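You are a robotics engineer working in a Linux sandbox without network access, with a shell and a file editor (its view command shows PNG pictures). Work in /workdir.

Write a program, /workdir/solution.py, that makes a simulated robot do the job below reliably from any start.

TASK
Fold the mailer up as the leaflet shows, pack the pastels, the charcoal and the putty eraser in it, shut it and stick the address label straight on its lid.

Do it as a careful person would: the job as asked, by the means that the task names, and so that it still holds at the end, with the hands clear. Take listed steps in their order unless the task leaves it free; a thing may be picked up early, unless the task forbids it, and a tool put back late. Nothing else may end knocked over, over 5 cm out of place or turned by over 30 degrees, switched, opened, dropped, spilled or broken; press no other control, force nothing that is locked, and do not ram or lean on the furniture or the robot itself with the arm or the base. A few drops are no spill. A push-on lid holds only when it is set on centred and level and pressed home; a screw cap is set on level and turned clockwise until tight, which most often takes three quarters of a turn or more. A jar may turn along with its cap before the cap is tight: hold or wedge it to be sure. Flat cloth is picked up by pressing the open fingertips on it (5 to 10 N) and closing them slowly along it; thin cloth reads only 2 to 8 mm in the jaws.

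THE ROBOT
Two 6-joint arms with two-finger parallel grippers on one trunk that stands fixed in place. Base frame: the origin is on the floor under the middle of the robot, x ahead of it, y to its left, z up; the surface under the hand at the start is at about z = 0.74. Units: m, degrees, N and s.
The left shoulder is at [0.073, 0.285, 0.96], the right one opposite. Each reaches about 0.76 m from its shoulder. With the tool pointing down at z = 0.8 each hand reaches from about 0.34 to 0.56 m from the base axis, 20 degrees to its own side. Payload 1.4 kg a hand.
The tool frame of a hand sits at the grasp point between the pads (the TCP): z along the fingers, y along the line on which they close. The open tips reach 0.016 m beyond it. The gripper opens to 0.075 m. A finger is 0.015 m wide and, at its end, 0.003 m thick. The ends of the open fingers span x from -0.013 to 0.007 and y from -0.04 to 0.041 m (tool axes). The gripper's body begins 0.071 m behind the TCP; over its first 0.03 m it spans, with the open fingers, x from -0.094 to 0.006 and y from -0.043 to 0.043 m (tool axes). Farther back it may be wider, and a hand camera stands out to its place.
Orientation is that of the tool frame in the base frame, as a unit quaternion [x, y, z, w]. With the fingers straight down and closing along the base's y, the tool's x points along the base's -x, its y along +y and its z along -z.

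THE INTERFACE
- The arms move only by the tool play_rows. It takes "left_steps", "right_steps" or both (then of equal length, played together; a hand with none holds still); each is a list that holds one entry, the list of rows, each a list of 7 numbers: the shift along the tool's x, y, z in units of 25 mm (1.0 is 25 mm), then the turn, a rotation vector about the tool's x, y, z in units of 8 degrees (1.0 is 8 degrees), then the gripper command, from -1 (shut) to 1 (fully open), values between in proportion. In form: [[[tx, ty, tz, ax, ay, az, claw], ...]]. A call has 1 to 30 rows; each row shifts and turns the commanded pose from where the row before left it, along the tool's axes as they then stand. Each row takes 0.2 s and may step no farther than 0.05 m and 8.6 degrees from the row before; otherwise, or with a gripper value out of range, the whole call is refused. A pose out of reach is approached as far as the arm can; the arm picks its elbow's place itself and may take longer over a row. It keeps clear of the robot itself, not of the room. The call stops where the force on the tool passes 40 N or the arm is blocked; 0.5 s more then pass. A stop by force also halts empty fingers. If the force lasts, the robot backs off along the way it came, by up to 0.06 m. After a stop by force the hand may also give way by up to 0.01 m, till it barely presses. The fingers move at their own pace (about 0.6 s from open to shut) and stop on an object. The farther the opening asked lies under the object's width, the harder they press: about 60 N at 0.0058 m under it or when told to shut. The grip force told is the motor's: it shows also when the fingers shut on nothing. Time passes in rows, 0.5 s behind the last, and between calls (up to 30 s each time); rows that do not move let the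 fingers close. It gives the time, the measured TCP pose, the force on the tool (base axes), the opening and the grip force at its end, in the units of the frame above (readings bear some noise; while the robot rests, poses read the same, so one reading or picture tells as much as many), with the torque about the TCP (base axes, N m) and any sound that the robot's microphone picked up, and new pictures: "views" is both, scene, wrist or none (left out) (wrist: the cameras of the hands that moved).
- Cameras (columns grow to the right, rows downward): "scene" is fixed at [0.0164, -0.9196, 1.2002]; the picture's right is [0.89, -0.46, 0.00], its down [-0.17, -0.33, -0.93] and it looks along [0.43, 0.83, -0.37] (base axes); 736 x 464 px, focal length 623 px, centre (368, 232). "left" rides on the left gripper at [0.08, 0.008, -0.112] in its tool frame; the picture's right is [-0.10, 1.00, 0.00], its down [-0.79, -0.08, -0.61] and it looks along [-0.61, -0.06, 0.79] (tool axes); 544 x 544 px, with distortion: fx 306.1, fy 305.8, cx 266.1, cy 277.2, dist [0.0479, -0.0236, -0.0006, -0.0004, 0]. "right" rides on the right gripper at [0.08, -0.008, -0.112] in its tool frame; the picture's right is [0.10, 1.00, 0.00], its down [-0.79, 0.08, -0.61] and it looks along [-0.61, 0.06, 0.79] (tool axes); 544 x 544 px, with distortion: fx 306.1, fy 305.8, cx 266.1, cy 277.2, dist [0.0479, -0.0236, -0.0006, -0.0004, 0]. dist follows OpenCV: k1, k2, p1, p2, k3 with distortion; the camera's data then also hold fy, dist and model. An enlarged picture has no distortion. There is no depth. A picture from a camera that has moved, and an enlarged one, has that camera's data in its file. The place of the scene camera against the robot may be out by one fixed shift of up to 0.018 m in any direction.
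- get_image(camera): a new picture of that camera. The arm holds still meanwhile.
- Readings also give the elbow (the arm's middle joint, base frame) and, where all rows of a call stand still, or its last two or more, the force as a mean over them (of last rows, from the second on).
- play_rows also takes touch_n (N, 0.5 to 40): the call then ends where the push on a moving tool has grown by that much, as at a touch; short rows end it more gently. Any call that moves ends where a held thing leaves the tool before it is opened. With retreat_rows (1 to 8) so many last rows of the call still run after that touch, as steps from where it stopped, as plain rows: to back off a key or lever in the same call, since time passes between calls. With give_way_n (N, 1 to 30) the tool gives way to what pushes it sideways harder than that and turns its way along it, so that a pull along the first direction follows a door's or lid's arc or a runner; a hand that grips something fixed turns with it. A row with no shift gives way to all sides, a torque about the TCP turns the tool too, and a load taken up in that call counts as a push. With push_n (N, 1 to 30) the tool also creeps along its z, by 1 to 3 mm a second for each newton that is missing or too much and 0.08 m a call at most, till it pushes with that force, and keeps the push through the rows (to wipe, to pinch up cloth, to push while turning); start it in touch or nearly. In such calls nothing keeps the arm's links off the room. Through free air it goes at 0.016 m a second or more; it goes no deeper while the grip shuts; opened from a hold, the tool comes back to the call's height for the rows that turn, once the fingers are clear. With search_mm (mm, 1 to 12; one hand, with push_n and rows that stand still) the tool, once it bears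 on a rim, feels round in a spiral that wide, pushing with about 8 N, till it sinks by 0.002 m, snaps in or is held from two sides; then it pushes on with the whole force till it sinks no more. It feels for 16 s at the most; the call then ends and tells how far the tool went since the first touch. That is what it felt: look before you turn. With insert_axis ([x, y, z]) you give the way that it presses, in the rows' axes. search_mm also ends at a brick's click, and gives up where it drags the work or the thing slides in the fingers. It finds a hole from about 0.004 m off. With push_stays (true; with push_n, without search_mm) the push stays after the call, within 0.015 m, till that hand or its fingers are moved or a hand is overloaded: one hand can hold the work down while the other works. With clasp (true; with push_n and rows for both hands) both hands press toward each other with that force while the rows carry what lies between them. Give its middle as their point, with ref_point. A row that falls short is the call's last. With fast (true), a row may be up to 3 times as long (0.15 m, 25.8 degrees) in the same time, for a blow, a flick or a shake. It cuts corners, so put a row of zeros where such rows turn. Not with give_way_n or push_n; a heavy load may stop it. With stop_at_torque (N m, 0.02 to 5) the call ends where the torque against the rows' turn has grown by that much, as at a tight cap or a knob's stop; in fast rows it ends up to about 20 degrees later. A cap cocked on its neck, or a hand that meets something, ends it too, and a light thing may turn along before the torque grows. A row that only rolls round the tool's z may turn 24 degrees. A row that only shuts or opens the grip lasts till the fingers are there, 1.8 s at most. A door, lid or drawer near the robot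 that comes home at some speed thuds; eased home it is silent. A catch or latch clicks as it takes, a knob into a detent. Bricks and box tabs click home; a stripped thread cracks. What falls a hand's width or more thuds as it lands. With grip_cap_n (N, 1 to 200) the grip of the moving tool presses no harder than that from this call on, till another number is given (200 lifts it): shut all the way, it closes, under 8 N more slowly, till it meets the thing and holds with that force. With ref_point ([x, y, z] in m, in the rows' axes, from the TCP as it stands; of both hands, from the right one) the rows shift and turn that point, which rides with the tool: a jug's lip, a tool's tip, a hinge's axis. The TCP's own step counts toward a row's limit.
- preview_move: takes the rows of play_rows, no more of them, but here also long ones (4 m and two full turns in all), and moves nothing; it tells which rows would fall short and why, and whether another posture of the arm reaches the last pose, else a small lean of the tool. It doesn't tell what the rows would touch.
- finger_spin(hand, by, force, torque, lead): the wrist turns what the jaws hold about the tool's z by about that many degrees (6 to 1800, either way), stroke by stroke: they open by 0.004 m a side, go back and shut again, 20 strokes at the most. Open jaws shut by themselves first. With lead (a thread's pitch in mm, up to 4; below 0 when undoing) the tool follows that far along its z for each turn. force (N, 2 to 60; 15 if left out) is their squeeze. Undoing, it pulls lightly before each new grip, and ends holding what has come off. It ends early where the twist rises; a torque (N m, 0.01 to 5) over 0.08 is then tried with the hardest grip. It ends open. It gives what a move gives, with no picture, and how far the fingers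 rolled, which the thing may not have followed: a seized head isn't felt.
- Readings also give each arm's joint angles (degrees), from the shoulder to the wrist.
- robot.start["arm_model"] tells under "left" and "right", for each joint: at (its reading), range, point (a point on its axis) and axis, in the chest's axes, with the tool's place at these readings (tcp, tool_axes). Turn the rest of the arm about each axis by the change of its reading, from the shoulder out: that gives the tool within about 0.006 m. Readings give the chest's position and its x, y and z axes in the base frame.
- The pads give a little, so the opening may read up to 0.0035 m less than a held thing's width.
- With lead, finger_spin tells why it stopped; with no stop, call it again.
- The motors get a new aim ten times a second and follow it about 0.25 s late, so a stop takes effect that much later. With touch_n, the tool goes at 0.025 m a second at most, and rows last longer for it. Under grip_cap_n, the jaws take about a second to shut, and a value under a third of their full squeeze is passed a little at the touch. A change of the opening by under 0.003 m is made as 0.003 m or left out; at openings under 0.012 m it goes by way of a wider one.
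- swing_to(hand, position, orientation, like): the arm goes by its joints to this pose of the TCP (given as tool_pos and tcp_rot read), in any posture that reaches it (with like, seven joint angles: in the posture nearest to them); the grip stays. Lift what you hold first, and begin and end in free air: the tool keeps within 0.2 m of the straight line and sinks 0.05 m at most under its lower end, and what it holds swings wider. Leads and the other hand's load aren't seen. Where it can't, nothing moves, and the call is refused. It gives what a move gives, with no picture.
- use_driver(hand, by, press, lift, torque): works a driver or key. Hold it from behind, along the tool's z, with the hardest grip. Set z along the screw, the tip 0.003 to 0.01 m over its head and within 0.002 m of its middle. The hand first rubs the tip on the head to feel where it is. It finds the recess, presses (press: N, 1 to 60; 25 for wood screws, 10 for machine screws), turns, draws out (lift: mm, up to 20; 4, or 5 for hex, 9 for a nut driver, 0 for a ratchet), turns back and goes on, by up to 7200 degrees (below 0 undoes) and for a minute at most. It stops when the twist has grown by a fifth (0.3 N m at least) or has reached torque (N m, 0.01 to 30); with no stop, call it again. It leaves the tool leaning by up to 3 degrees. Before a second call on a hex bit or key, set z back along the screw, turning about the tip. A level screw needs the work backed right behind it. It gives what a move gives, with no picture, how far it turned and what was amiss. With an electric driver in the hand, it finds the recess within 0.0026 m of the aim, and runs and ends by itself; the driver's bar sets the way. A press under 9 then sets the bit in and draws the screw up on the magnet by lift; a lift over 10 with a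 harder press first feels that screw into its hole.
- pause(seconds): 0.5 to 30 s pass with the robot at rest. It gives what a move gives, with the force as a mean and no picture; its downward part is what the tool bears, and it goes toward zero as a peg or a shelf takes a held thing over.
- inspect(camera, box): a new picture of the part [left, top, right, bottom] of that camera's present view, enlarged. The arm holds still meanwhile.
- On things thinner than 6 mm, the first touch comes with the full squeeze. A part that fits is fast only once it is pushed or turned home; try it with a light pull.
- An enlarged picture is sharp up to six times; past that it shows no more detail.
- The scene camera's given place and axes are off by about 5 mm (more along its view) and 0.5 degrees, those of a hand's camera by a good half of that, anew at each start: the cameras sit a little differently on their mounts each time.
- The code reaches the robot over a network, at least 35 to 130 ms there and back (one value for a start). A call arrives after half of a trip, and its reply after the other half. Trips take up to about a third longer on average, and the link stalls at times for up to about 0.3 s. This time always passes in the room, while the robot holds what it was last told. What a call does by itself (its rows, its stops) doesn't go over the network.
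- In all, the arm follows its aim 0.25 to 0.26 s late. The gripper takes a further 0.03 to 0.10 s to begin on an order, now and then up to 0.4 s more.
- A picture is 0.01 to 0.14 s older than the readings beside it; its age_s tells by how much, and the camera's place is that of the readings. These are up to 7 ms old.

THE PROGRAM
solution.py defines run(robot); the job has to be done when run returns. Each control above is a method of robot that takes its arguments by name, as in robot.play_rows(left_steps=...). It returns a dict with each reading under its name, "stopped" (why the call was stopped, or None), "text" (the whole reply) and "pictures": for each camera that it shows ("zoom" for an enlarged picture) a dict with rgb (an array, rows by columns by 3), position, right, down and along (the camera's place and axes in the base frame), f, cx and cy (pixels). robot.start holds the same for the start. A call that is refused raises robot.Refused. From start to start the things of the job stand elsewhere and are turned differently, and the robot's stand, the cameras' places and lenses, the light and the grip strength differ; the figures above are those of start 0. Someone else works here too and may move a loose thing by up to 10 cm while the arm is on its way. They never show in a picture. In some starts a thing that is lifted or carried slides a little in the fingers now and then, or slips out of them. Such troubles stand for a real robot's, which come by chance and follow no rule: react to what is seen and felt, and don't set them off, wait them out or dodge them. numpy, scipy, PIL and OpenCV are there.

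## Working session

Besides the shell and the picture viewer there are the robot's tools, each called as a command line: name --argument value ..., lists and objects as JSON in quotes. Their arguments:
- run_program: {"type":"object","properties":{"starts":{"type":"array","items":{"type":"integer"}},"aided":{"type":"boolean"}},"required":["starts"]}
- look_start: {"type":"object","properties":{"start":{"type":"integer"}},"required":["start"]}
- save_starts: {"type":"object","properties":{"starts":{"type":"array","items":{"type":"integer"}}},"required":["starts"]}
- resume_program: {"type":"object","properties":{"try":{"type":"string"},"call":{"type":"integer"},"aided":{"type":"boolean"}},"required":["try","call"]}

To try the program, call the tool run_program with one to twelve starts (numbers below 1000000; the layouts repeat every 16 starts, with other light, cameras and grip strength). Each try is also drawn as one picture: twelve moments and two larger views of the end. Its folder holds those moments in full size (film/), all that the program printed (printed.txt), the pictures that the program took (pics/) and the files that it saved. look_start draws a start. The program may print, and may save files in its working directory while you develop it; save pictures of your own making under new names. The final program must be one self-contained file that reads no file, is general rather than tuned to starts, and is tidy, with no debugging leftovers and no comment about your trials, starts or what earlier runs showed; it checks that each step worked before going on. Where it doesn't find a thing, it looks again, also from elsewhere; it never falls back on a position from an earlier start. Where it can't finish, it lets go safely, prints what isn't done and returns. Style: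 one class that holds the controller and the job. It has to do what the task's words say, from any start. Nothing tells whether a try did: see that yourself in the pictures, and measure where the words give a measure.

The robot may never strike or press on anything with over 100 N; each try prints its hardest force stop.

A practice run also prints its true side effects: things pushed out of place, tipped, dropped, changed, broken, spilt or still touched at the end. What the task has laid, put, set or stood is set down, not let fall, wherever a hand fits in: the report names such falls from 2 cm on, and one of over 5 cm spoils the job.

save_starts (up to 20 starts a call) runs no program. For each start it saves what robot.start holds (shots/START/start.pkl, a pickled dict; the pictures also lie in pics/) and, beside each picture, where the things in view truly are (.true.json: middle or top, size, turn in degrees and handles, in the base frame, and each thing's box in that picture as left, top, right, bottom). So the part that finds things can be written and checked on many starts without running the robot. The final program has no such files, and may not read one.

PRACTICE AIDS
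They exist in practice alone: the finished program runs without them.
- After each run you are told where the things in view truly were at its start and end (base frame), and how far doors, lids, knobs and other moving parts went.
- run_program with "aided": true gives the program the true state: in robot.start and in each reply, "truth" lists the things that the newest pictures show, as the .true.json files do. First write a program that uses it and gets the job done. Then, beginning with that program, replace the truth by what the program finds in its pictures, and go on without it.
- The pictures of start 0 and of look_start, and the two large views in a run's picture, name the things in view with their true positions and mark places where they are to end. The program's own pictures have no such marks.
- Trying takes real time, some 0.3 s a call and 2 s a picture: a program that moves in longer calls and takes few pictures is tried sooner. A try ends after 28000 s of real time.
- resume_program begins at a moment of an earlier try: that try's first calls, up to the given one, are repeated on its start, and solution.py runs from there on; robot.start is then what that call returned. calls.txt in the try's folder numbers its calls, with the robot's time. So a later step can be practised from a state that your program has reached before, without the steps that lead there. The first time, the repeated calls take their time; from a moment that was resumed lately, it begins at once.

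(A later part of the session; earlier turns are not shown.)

```bash
cd /workdir && wc -l dev/*.py
```

```text
   17 dev/cal1.py
   30 dev/cal2.py
   24 dev/cal3.py
   45 dev/cal4.py
   41 dev/caldes.py
  202 dev/ctl.py
   76 dev/dbg.py
   57 dev/dry.py
    7 dev/e.py
  236 dev/fold.py
  445 dev/geo.py
   30 dev/geo1.py
   49 dev/geo2.py
   19 dev/hv.py
   29 dev/lay.py
   71 dev/lib0.py
   13 dev/mont.py
   20 dev/roll1.py
   82 dev/sim.py
    8 dev/t1.py
   17 dev/t2.py
  127 dev/vis0.py
 1645 total
```

View /workdir/v/m.png

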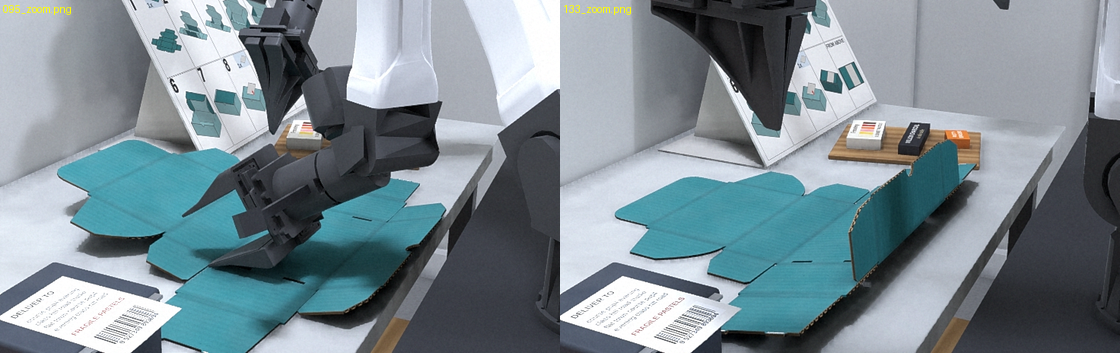

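```bash
cd /workdir && cat dev/geo.py
```

```text
from types import SimpleNamespace

import cv2
import numpy as np
from scipy.spatial.transform import Rotation

HANDS = ("left", "right")
OTHER = {"left": "right", "right": "left"}
SIDE = {"left": -1, "right": 1}
TABLE = 0.74
CARD = 0.003
TIP = 0.016
MM = 0.001


# ---------------------------------------------------------------- geometry

def turn(axis, degrees):
    return cv2.Rodrigues(np.array(axis, float) * np.radians(degrees))[0]


def rx(degrees):
    return turn((1, 0, 0), degrees)


def ry(degrees):
    return turn((0, 1, 0), degrees)


def rz(degrees):
    return turn((0, 0, 1), degrees)


def pose(p=(0, 0, 0), R=np.eye(3)):
    T = np.eye(4)
    T[:3, :3], T[:3, 3] = R, p
    return T


def inv(T):
    return pose(-T[:3, :3].T @ T[:3, 3], T[:3, :3].T)


def apply(T, points):
    return np.asarray(points, float) @ T[:3, :3].T + T[:3, 3]


def twist(v):
    return pose(v[:3], cv2.Rodrigues(np.array(v[3:6], float))[0])


def untwist(T):
    return np.r_[T[:3, 3], Rotation.from_matrix(T[:3, :3]).as_rotvec()]


def unit(v):
    v = np.asarray(v, float)
    return v / (np.linalg.norm(v, axis=-1, keepdims=True) + 1e-12)


def flat_pose(x, y, yaw, z=TABLE):
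    return pose((x, y, z), rz(yaw))


def yaw_of(T):
    return np.degrees(np.arctan2(T[1, 0], T[0, 0]))


def down(camera):
    """Tool orientation with the fingers straight down and the camera's side toward that azimuth."""
    return rz(camera) @ np.diag([1.0, -1.0, -1.0])


def aim(along, camera):
    z = unit(along)
    x = unit(np.asarray(camera, float) - z * (z @ camera))
    return np.column_stack([x, np.cross(z, x), z])


def hand_at(point, R, local=(0, 0, TIP)):
    """Tool pose that puts the tool's point `local` on `point`."""
    return pose(np.asarray(point, float) - R @ np.asarray(local, float), R)


def blend(A, B, u):
    w = Rotation.from_matrix(A[:3, :3].T @ B[:3, :3]).as_rotvec()
    return pose(A[:3, 3] + u * (B[:3, 3] - A[:3, 3]), A[:3, :3] @ cv2.Rodrigues(w * u)[0])


def shifted(T, by):
    return pose(T[:3, 3] + by, T[:3, :3])


def inside(polygon, points):
    a, b = polygon, np.roll(polygon, -1, 0)
    x, y = points[:, :1], points[:, 1:2]
    crossing = (b[:, 0] - a[:, 0]) * (y - a[:, 1]) / (b[:, 1] - a[:, 1] + 1e-12) + a[:, 0]
    return (((a[:, 1] > y) != (b[:, 1] > y)) & (x < crossing)).sum(1) % 2 == 1


def outline(polygon, step):
    """Points along an anticlockwise polygon, with their outward normals."""
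    points, normals = [], []
    for a, b in zip(polygon, np.roll(polygon, -1, 0)):
        length, along = np.linalg.norm(b - a), unit(b - a)
        n = int(round((length - 2 * MM) / step))
        for i in range(n):
            points.append(a + along * (MM + (length - 2 * MM) * (i + 0.5) / n))
            normals.append((along[1], -along[0]))
    return np.array(points), np.array(normals)


# ---------------------------------------------------------------- the mailer
# Its frame lies on the table under the middle of its floor: y toward the lid,
# x to the right as seen from the front wall. A crease angle is 0 when flat.

def build_panels():
    def mirrored(half):
        return half + [(-x, y) for x, y in half[::-1]]

    ear = [(95, 61.5), (145.5, 61.5), (149.1, 65), (149.1, 111.6), (123.5, 125.6), (95, 127.3)]
    wing = [(87.1, 131.5), (97, 133.5), (107, 137.3), (117, 143.8), (127, 152.6), (137.8, 165.2),
            (148.2, 180.2), (148.2, 215.7), (87.1, 237)]
    inner = [(176, -56), (244, -53.2), (244, -42), (245, -41), (245, -21), (244, -20)]
    parts = {
        "base": (None, (0, 0), (1, 0), mirrored([(98.3, -59), (98.3, 59)])),
        "front": ("base", (0, -59), (-1, 0),
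                  mirrored([(0, -118), (8, -121.3), (11.2, -129.3), (95, -129.3), (95, -59)])[:-1]),
        "back": ("base", (0, 59), (1, 0), mirrored([(95, 59), (95, 129), (87.3, 129), (87.3, 130.1)])),
        "lid": ("back", (0, 130.1), (1, 0), mirrored([(87.3, 130.1), (87.3, 244.3)])),
        "tuck": ("lid", (0, 244.3), (1, 0),
                 mirrored([(82.2, 244.3), (82.1, 287), (79.6, 297.2), (73.2, 304.4), (66, 307.7), (58, 308.4)])),
    }
    for side, tag in ((1, "R"), (-1, "L")):
        for name, parent, x, shape in (
                ("fear", "front", 95, [(x, -y) for x, y in ear]),
                ("bear", "back", 95, ear),
                ("outer", "base", 98.3, [(98.3, -60.2), (169.3, -60.2), (169.3, 60.2), (98.3, 60.2)]),
                ("top", "outer" + tag, 169.3, [(169.3, -56.2), (176, -56), (176, 56), (169.3, 56.2)]),
                ("inner", "top" + tag, 176, inner + [(x, -y) for x, y in inner[::-1]]),
                ("wing", "lid", 87.1, wing)):
            parts[name + tag] = (parent, (side * x, 0), (0, -side), [(side * u, v) for u, v in shape])
    panels = {}
    for name, (parent, pivot, axis, shape) in parts.items():
        shape = np.array(shape, float) * MM
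        if cv2.contourArea(shape.astype("f4"), oriented=True) < 0:
            shape = shape[::-1]
        on_crease = shape[np.abs((shape - np.array(pivot) * MM) @ (axis[1], axis[0])) < MM / 10] @ axis
        panels[name] = SimpleNamespace(parent=parent, shape=shape, axis=np.array([*axis, 0.0]),
                                       stiffness=0.058 * np.ptp(on_crease) if parent else 0,
                                       pivot=np.array([pivot[0] * MM, pivot[1] * MM, CARD / 2]))
    return panels


PANELS = build_panels()
SLOTS = [np.array([(sx * x, sy * y) for x, y in ((89, 18.7), (93.6, 18.7), (93.6, 42.9), (89, 42.9))][::-sx * sy]) * MM
         for sx in (1, -1) for sy in (1, -1)]


def panel_poses(angles):
    poses = {"base": np.eye(4)}
    for name, panel in PANELS.items():
        if panel.parent:
            R = turn(panel.axis, angles.get(name, 0.0))
            poses[name] = poses[panel.parent] @ pose(panel.pivot - R @ panel.pivot, R)
    return poses


def crease_moment(name, angle, rest=0.0):
    """What it takes (N m) to bend a crease from where it rests to this angle."""
    give = angle - rest
    return PANELS[name].stiffness * np.sign(give) * min(abs(give), max(20, abs(angle) / 2))


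def grip_on(panel, point, along, camera):
    """A pinch on a panel's faces: the fingertips' place (mm), their way and the camera's side, on the flat blank."""
    return SimpleNamespace(panel=panel, pose=pose((point[0] * MM, point[1] * MM, CARD / 2),
                                                  aim((*along, 0), (*camera, 0))))


def blank_edges():
    """Points on the rim of the flat blank and of its slots, with tangents and outward directions."""
    points, normals = [], []
    for panel in PANELS.values():
        p, n = outline(panel.shape, 5 * MM)
        free = ~np.any([inside(other.shape, p + n * d * MM) for other in PANELS.values() for d in (0.5, 5)], 0)
        points.append(p[free])
        normals.append(n[free])
    for slot in SLOTS:
        p, n = outline(slot, 2.5 * MM)
        points.append(p)
        normals.append(n)
    p, n = np.vstack(points), np.vstack(normals)
    zero = np.zeros(len(p))
    return np.c_[p, zero + CARD], np.c_[-n[:, 1], n[:, 0], zero], np.c_[n, zero]


BLANK = blank_edges()


# ---------------------------------------------------------------- the hand

MOUNTS = {hand: pose((0.0795, 0.0072 * s, -0.1125), Rotation.from_matrix(np.transpose(
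    [(-0.098 * s, 0.995, 0), (-0.787, -0.0775 * s, -0.612), (-0.609, -0.06 * s, 0.791)])).as_matrix())
    for hand, s in (("left", 1), ("right", -1))}
FINGER_HULLS = [np.array(hull) * MM for hull in (
    [(7, 0, 16), (7, 2, 16), (-7.5, 0, 16), (7, 6, -13), (-35, 0, -25), (7, 0, -30)],
    [(7, 6, -13), (7, 0, -13), (-35, 0, -25), (7, 26, -62), (7, 27, -82), (7, 0, -82), (-92, 0, -62), (-92, 25, -72)])]
PALM_HULL = np.array([(x, y, z) for x in (7, -70) for y in (-47, 47) for z in (-74, -125)]) * MM


def hand_hulls(gap):
    return [(hull + (0, gap / 2, 0)) * (1, s, 1) for hull in FINGER_HULLS for s in (1, -1)] + [PALM_HULL]


def finger_ribs():
    """Points along the edges of the shut fingers' lower half."""
    ribs = [[(7, 2, 16), (7, 6, -13), (7, 16, -42)], [(-7.5, 2, 16), (-20, 5, -13), (-48, 12, -42)],
            [(-7.5, 0, 16), (-27, 0, -13), (-52, 0, -42)]]
    points = np.vstack([np.linspace(a, b, 20) for rib in ribs for a, b in zip(rib, rib[1:])])
    return np.vstack([points, points * (1, -1, 1)]) * MM - (0, 0, TIP)


RIBS = finger_ribs()


def finger_edges(gap):
    """Points on the fingers' outline as the hand's camera sees it, with tangents and outward directions."""
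    runs = [((7, 2.15, 8), (7, 4.95, -8), (0, 1, 0), 6), ((7, 8.15, -20), (7, 20.6, -50), (0, 1, 0), 6),
            ((4.3, 0.9, 15.5), (4.3, 1.1, 15.5), (0, 0, 1), 3)]
    if gap > 0.05:
        runs.append(((-12.9, 0, 8), (-35.2, 0, -25), (-1, 0, 0), 6))
    rows = [np.array([(a + u * np.subtract(b, a)) * MM + (0, gap / 2, 0), unit(np.subtract(b, a)), out]) * (1, s, 1)
            for s in (1, -1) for a, b, out, n in runs for u in np.linspace(0, 1, n)]
    return tuple(np.transpose(rows, (1, 0, 2)))


# ---------------------------------------------------------------- pictures

def make_view(picture):
    """A picture without distortion and colour cast, with the channels that the finders use."""
    K = np.array([[picture["f"], 0, picture["cx"]], [0, picture.get("fy", picture["f"]), picture["cy"]], [0, 0, 1.0]])
    rgb = np.array(picture["rgb"])
    valid = np.full(rgb.shape[:2], 255, "u1")
    if "dist" in picture:
        rgb, valid = (cv2.undistort(im, K, np.array(picture["dist"], float)) for im in (rgb, valid))
    valid = cv2.erode((valid > 250).astype("u1"), np.ones((5, 5), "u1"), borderValue=0)
    soft = cv2.GaussianBlur(rgb.astype("f4"), (0, 0), 1.5).reshape(-1, 3)
    pale = soft[(np.ptp(soft, axis=1) < 0.3 * soft.max(1)) & (soft.max(1) > 25)]
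    pale = pale[pale[:, 1] >= np.median(pale[:, 1])] if len(pale) > 100 else np.ones((1, 3))
    colour = (rgb / np.median(pale / pale[:, 1:2], 0)).astype("f4")
    chroma = colour[..., 1:].mean(2) - colour[..., 0]
    teal = cv2.GaussianBlur(chroma, (0, 0), 1) / (cv2.GaussianBlur(colour[..., 1], (0, 0), 1) + 12)
    axes = Rotation.from_matrix(np.column_stack([picture[k] for k in ("right", "down", "along")]))
    return SimpleNamespace(K=K, colour=colour, chroma=chroma, teal=teal, grey=colour.mean(2), valid=valid,
                           T=pose(picture["position"], axes.as_matrix()))


def project(view, points):
    return points[:, :2] / np.maximum(points[:, 2:], 1e-3) * view.K[[0, 1], [0, 1]] + view.K[:2, 2]


def sample(image, pixels):
    pixels = np.asarray(pixels, "f4")
    if not len(pixels):
        return np.zeros(pixels.shape[:-1] + image.shape[2:], "f4")
    u, v = (pixels[..., i].reshape(len(pixels), -1) for i in (0, 1))
    return cv2.remap(image.astype("f4"), u, v, cv2.INTER_LINEAR).reshape(pixels.shape[:-1] + image.shape[2:])


def hide(view, hulls, margin):
    """Marks what these convex bodies (camera frame) cover as not to be used."""
    mask = np.zeros_like(view.valid)
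    for hull in hulls:
        hull = hull[hull[:, 2] > 0.015]
        if len(hull) > 2:
            cv2.fillConvexPoly(mask, cv2.convexHull(project(view, hull).astype("i4")), 1)
    view.valid = view.valid & (1 - cv2.dilate(mask, np.ones((2 * margin + 1,) * 2, "u1")))


def edge_pixels(view, T, edges):
    """Pixels of 3-D edge points (T: their frame in the camera's) and the outward normals there."""
    points, tangents, outward = edges
    pixels = project(view, apply(T, points))
    along = project(view, apply(T, points + MM * tangents)) - pixels
    normals = unit(np.c_[along[:, 1], -along[:, 0]])
    side = ((project(view, apply(T, points + MM * outward)) - pixels) * normals).sum(1)
    return pixels, normals * np.where(side < 0, -1, 1)[:, None]


def find_steps(image, pixels, normals, reach, sign):
    """Offset along each normal to the best rise (sign 1), fall (-1) or either (0), and its strength."""
    k = np.arange(-reach - 2, reach + 2.01, 0.5)
    line = pixels[:, None] + k[None, :, None] * normals[:, None]
    across = np.c_[-normals[:, 1], normals[:, 0]][:, None]
    profile = sum(sample(image, line + o * across) for o in (-1.2, 0, 1.2)) / 3
    kernel = np.array([[-1, -2, -2.5, -1.7, 0, 1.7, 2.5, 2, 1]], "f4") / 7.2
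    slope, k = cv2.filter2D(profile, -1, kernel)[:, 3:-3], k[3:-3]
    slope = slope * sign if sign else np.abs(slope)
    mid = slope[:, 1:-1]
    score = np.where((mid >= slope[:, :-2]) & (mid >= slope[:, 2:]), mid * np.exp(-0.5 * (k[1:-1] / reach) ** 2), 0)
    i, rows = score.argmax(1) + 1, np.arange(len(pixels))
    a, b, c = slope[rows, i - 1], slope[rows, i], slope[rows, i + 1]
    return k[i] + np.clip(0.25 * (a - c) / (a - 2 * b + c - 1e-9), -0.25, 0.25), np.where(score.max(1) > 0, b, 0)


def solve(residual, x, prior, spread, scale, sigma=None, rounds=3):
    """Robust least squares with a Gaussian prior; returns the values, their information and the residuals."""
    for _ in range(rounds):
        r = residual(x)
        J = np.column_stack([(residual(x + d) - r) / 1e-3 for d in np.diag(spread * 1e-3)])
        w = 1 / (1 + (r / scale) ** 2) ** 2 / (sigma or 0.6 * scale) ** 2
        H = J.T @ (J * w[:, None]) + np.eye(len(x))
        x = x - spread * np.linalg.solve(H, J.T @ (w * r) + (x - prior) / spread)
    return x, H / np.outer(spread, spread), residual(x)


def table_map(view, z, xs, ys):
    """Pixels of a grid of places at height z."""
    gx, gy = np.meshgrid(xs, ys)
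    points = apply(inv(view.T), np.stack([gx, gy, np.full_like(gx, z)], -1).reshape(-1, 3))
    pixels = project(view, points)
    pixels[points[:, 2] < 0.02] = -9
    return pixels.reshape(*gx.shape, 2)


def find_blank(view):
    """Rough place of the flat blank, and the share of it that the picture confirms."""
    cell = 4 * MM
    xs, ys = np.arange(-0.2, 1.0, cell), np.arange(-0.65, 0.7, cell)
    pixels = table_map(view, TABLE + CARD, xs, ys)
    votes = (np.where(sample(view.teal, pixels) > 0.25, 1, -1) * (sample(view.valid, pixels) > 0.9)).astype("f4")
    found = []
    for yaw in range(-165, -14, 3):
        stencil = np.zeros((170, 170), "u1")
        for panel in PANELS.values():
            corners = panel.shape @ rz(yaw)[:2, :2].T / cell + 85
            cv2.fillPoly(stencil, [np.round(corners * 16).astype("i4")], 1, shift=4)
        _, best, _, (i, j) = cv2.minMaxLoc(cv2.matchTemplate(votes, stencil.astype("f4"), cv2.TM_CCORR))
        found.append((best / stencil.sum(), xs[i + 85], ys[j + 85], yaw))
    share, x, y, yaw = max(found)
    return flat_pose(x, y, yaw), share


def fit_blank(view, mailer):
    """The flat blank's pose in the camera's frame, its information, and the share of its rim that fits."""
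    T0, x = inv(view.T) @ mailer, np.zeros(6)
    spread = np.array([0.02] * 3 + [0.06] * 3)
    for reach in (25, 18, 12, 8, 5, 3, 2, 2):
        T = twist(x) @ T0
        pixels, normals = edge_pixels(view, T, BLANK)
        shown = (apply(T, BLANK[0])[:, 2] > 0.03) & (sample(view.valid, pixels) > 0.99)
        offset, strength = find_steps(view.chroma, pixels, normals, reach, -1)
        goal = pixels + (offset[:, None] + 0.3) * normals
        use = shown & (strength > 5) & (sample(view.valid, goal) > 0.99) & (sample(view.teal, goal - 3 * normals) > 0.2)
        if use.sum() < 60:
            return T, None, 0.0
        x, H, r = solve(lambda x: ((project(view, apply(twist(x) @ T0, BLANK[0][use])) - goal[use]) * normals[use]).sum(1),
                        x, np.zeros(6), spread, reach * (0.4 if reach > 4 else 0.3))
    return twist(x) @ T0, H, (np.abs(r) < 1).sum() / shown.sum()


def fit_mount(hand, views):
    """Where the camera sits on the hand, from the outline of the fingers in its pictures."""
    x, spread = np.zeros(6), np.array([1.6 * MM, 1.6 * MM, 3 * MM, 0.004, 0.004, 0.004])
    for reach in (10, 6, 3, 2):
        marks = []
        for view in views:
            edges = finger_edges(view.gap)
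            pixels, normals = edge_pixels(view, inv(MOUNTS[hand] @ twist(x)), edges)
            offset, strength = find_steps(view.grey, pixels, normals, reach, 1)
            use = strength > 6
            marks.append((edges[0][use], (pixels + offset[:, None] * normals)[use], normals[use]))
        points, goal, normals = (np.vstack(part) for part in zip(*marks))
        x = solve(lambda x: ((project(views[0], apply(inv(MOUNTS[hand] @ twist(x)), points)) - goal) * normals).sum(1),
                  x, np.zeros(6), spread, reach * 0.4)[0]
    return MOUNTS[hand] @ twist(x)


# ---------------------------------------------------------------- the arms

JOINTS = [0, 1, 3, 4, 5, 6]
# An arm's errors: joint offsets, sag per N m of weight (joints 2 to 4), shift and tilt of its foot, shift of its hand.
ERROR_MEAN = np.r_[np.zeros(6), 0, 0.3, 0.38, np.zeros(9)]
ERROR_SPREAD = np.r_[0.8, 0.8, 1.5, 2.5, 2.5, 2.5, 0.04, 0.08, 0.2, [4 * MM] * 3, [0.005] * 3, [0.7 * MM] * 3]
PLAY = np.array([0.11, 0.05, 0, 0, 0.05, 0.05])
STIFFNESS = np.array([250, 300, 300, 18, 13, 11])


def make_chain(model, chest):
    axes = unit(np.array(model["axis"])[JOINTS])
    cross = [np.cross(np.eye(3), a) for a in axes]
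    return SimpleNamespace(at=np.array(model["at"])[JOINTS], limits=np.array(model["range"])[JOINTS], axes=axes,
                           points=np.array(model["point"])[JOINTS] + chest, cross=[(K, K @ K) for K in cross],
                           tool=pose(model["tcp"] + chest, Rotation.from_matrix(np.transpose(model["tool_axes"])).as_matrix()))


def forward(chain, q):
    """The tool's pose, and a point on each joint's axis with that axis."""
    R, t, points, axes = np.eye(3), np.zeros(3), [], []
    for angle, point, axis, (K, KK) in zip(np.radians(q - chain.at), chain.points, chain.axes, chain.cross):
        points.append(R @ point + t)
        axes.append(R @ axis)
        R = R + R @ (np.sin(angle) * K + (1 - np.cos(angle)) * KK)
        t = points[-1] - R @ point
    return pose(t, R) @ chain.tool, np.array(points), np.array(axes)


def true_forward(chain, errors, q):
    T, P, A = forward(chain, q)
    masses = np.array([0.9, 0.46, 0.4, 0.7, 1.3])
    places = np.array([(P[2] + P[3]) / 2, (P[3] + P[4]) / 2, P[5], apply(T, (-0.04, 0, -0.1)), (P[1] + P[2]) / 2])
    bent = q + errors[:6]
    for j, part in ((1, slice(0, 5)), (2, slice(0, 4)), (3, slice(1, 4))):
        arm = masses[part] @ (places[part] - P[j])
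        bent[j] -= errors[5 + j] * 9.81 * (A[j, 0] * arm[1] - A[j, 1] * arm[0])
    foot = pose(chain.points[0])
    return foot @ twist(errors[9:15]) @ inv(foot) @ forward(chain, bent)[0] @ pose(errors[15:18])


def any_inverse(chain, errors, goal):
    """As `inverse`, from postures that point the arm at the goal."""
    reach = goal[:3, 3] - 0.2 * goal[:3, 2] - chain.points[0]
    swing = chain.axes[0, 2] * np.degrees(np.arctan2(reach[1], reach[0]))
    for roll in (0, -90, 90):
        q, margin = inverse(chain, errors, goal, (swing, 20, 95, 60, 90, roll))
        if margin > 0:
            break
    return q, margin


def inverse(chain, errors, goal, q):
    """Joint readings that bring the hand to `goal`, and how many degrees they stay within the joints' ends."""
    q = np.array(q, float)
    for _ in range(25):
        T = true_forward(chain, errors, q)
        miss = np.r_[goal[:3, 3] - T[:3, 3], 0.2 * cv2.Rodrigues(goal[:3, :3] @ T[:3, :3].T)[0].ravel()]
        if np.linalg.norm(miss) < 5e-5:
            return q, min((q - chain.limits[:, 0]).min(), (chain.limits[:, 1] - q).min())
        T, P, A = forward(chain, q)
        J = np.vstack([np.cross(A, T[:3, 3] - P).T, 0.2 * A.T])
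        step = np.degrees(np.linalg.solve(J.T @ J + 1e-5 * np.eye(6), J.T @ miss))
        q += step * min(1, 25 / np.abs(step).max())
        q[2] = max(q[2], 1)
    return q, -99
```

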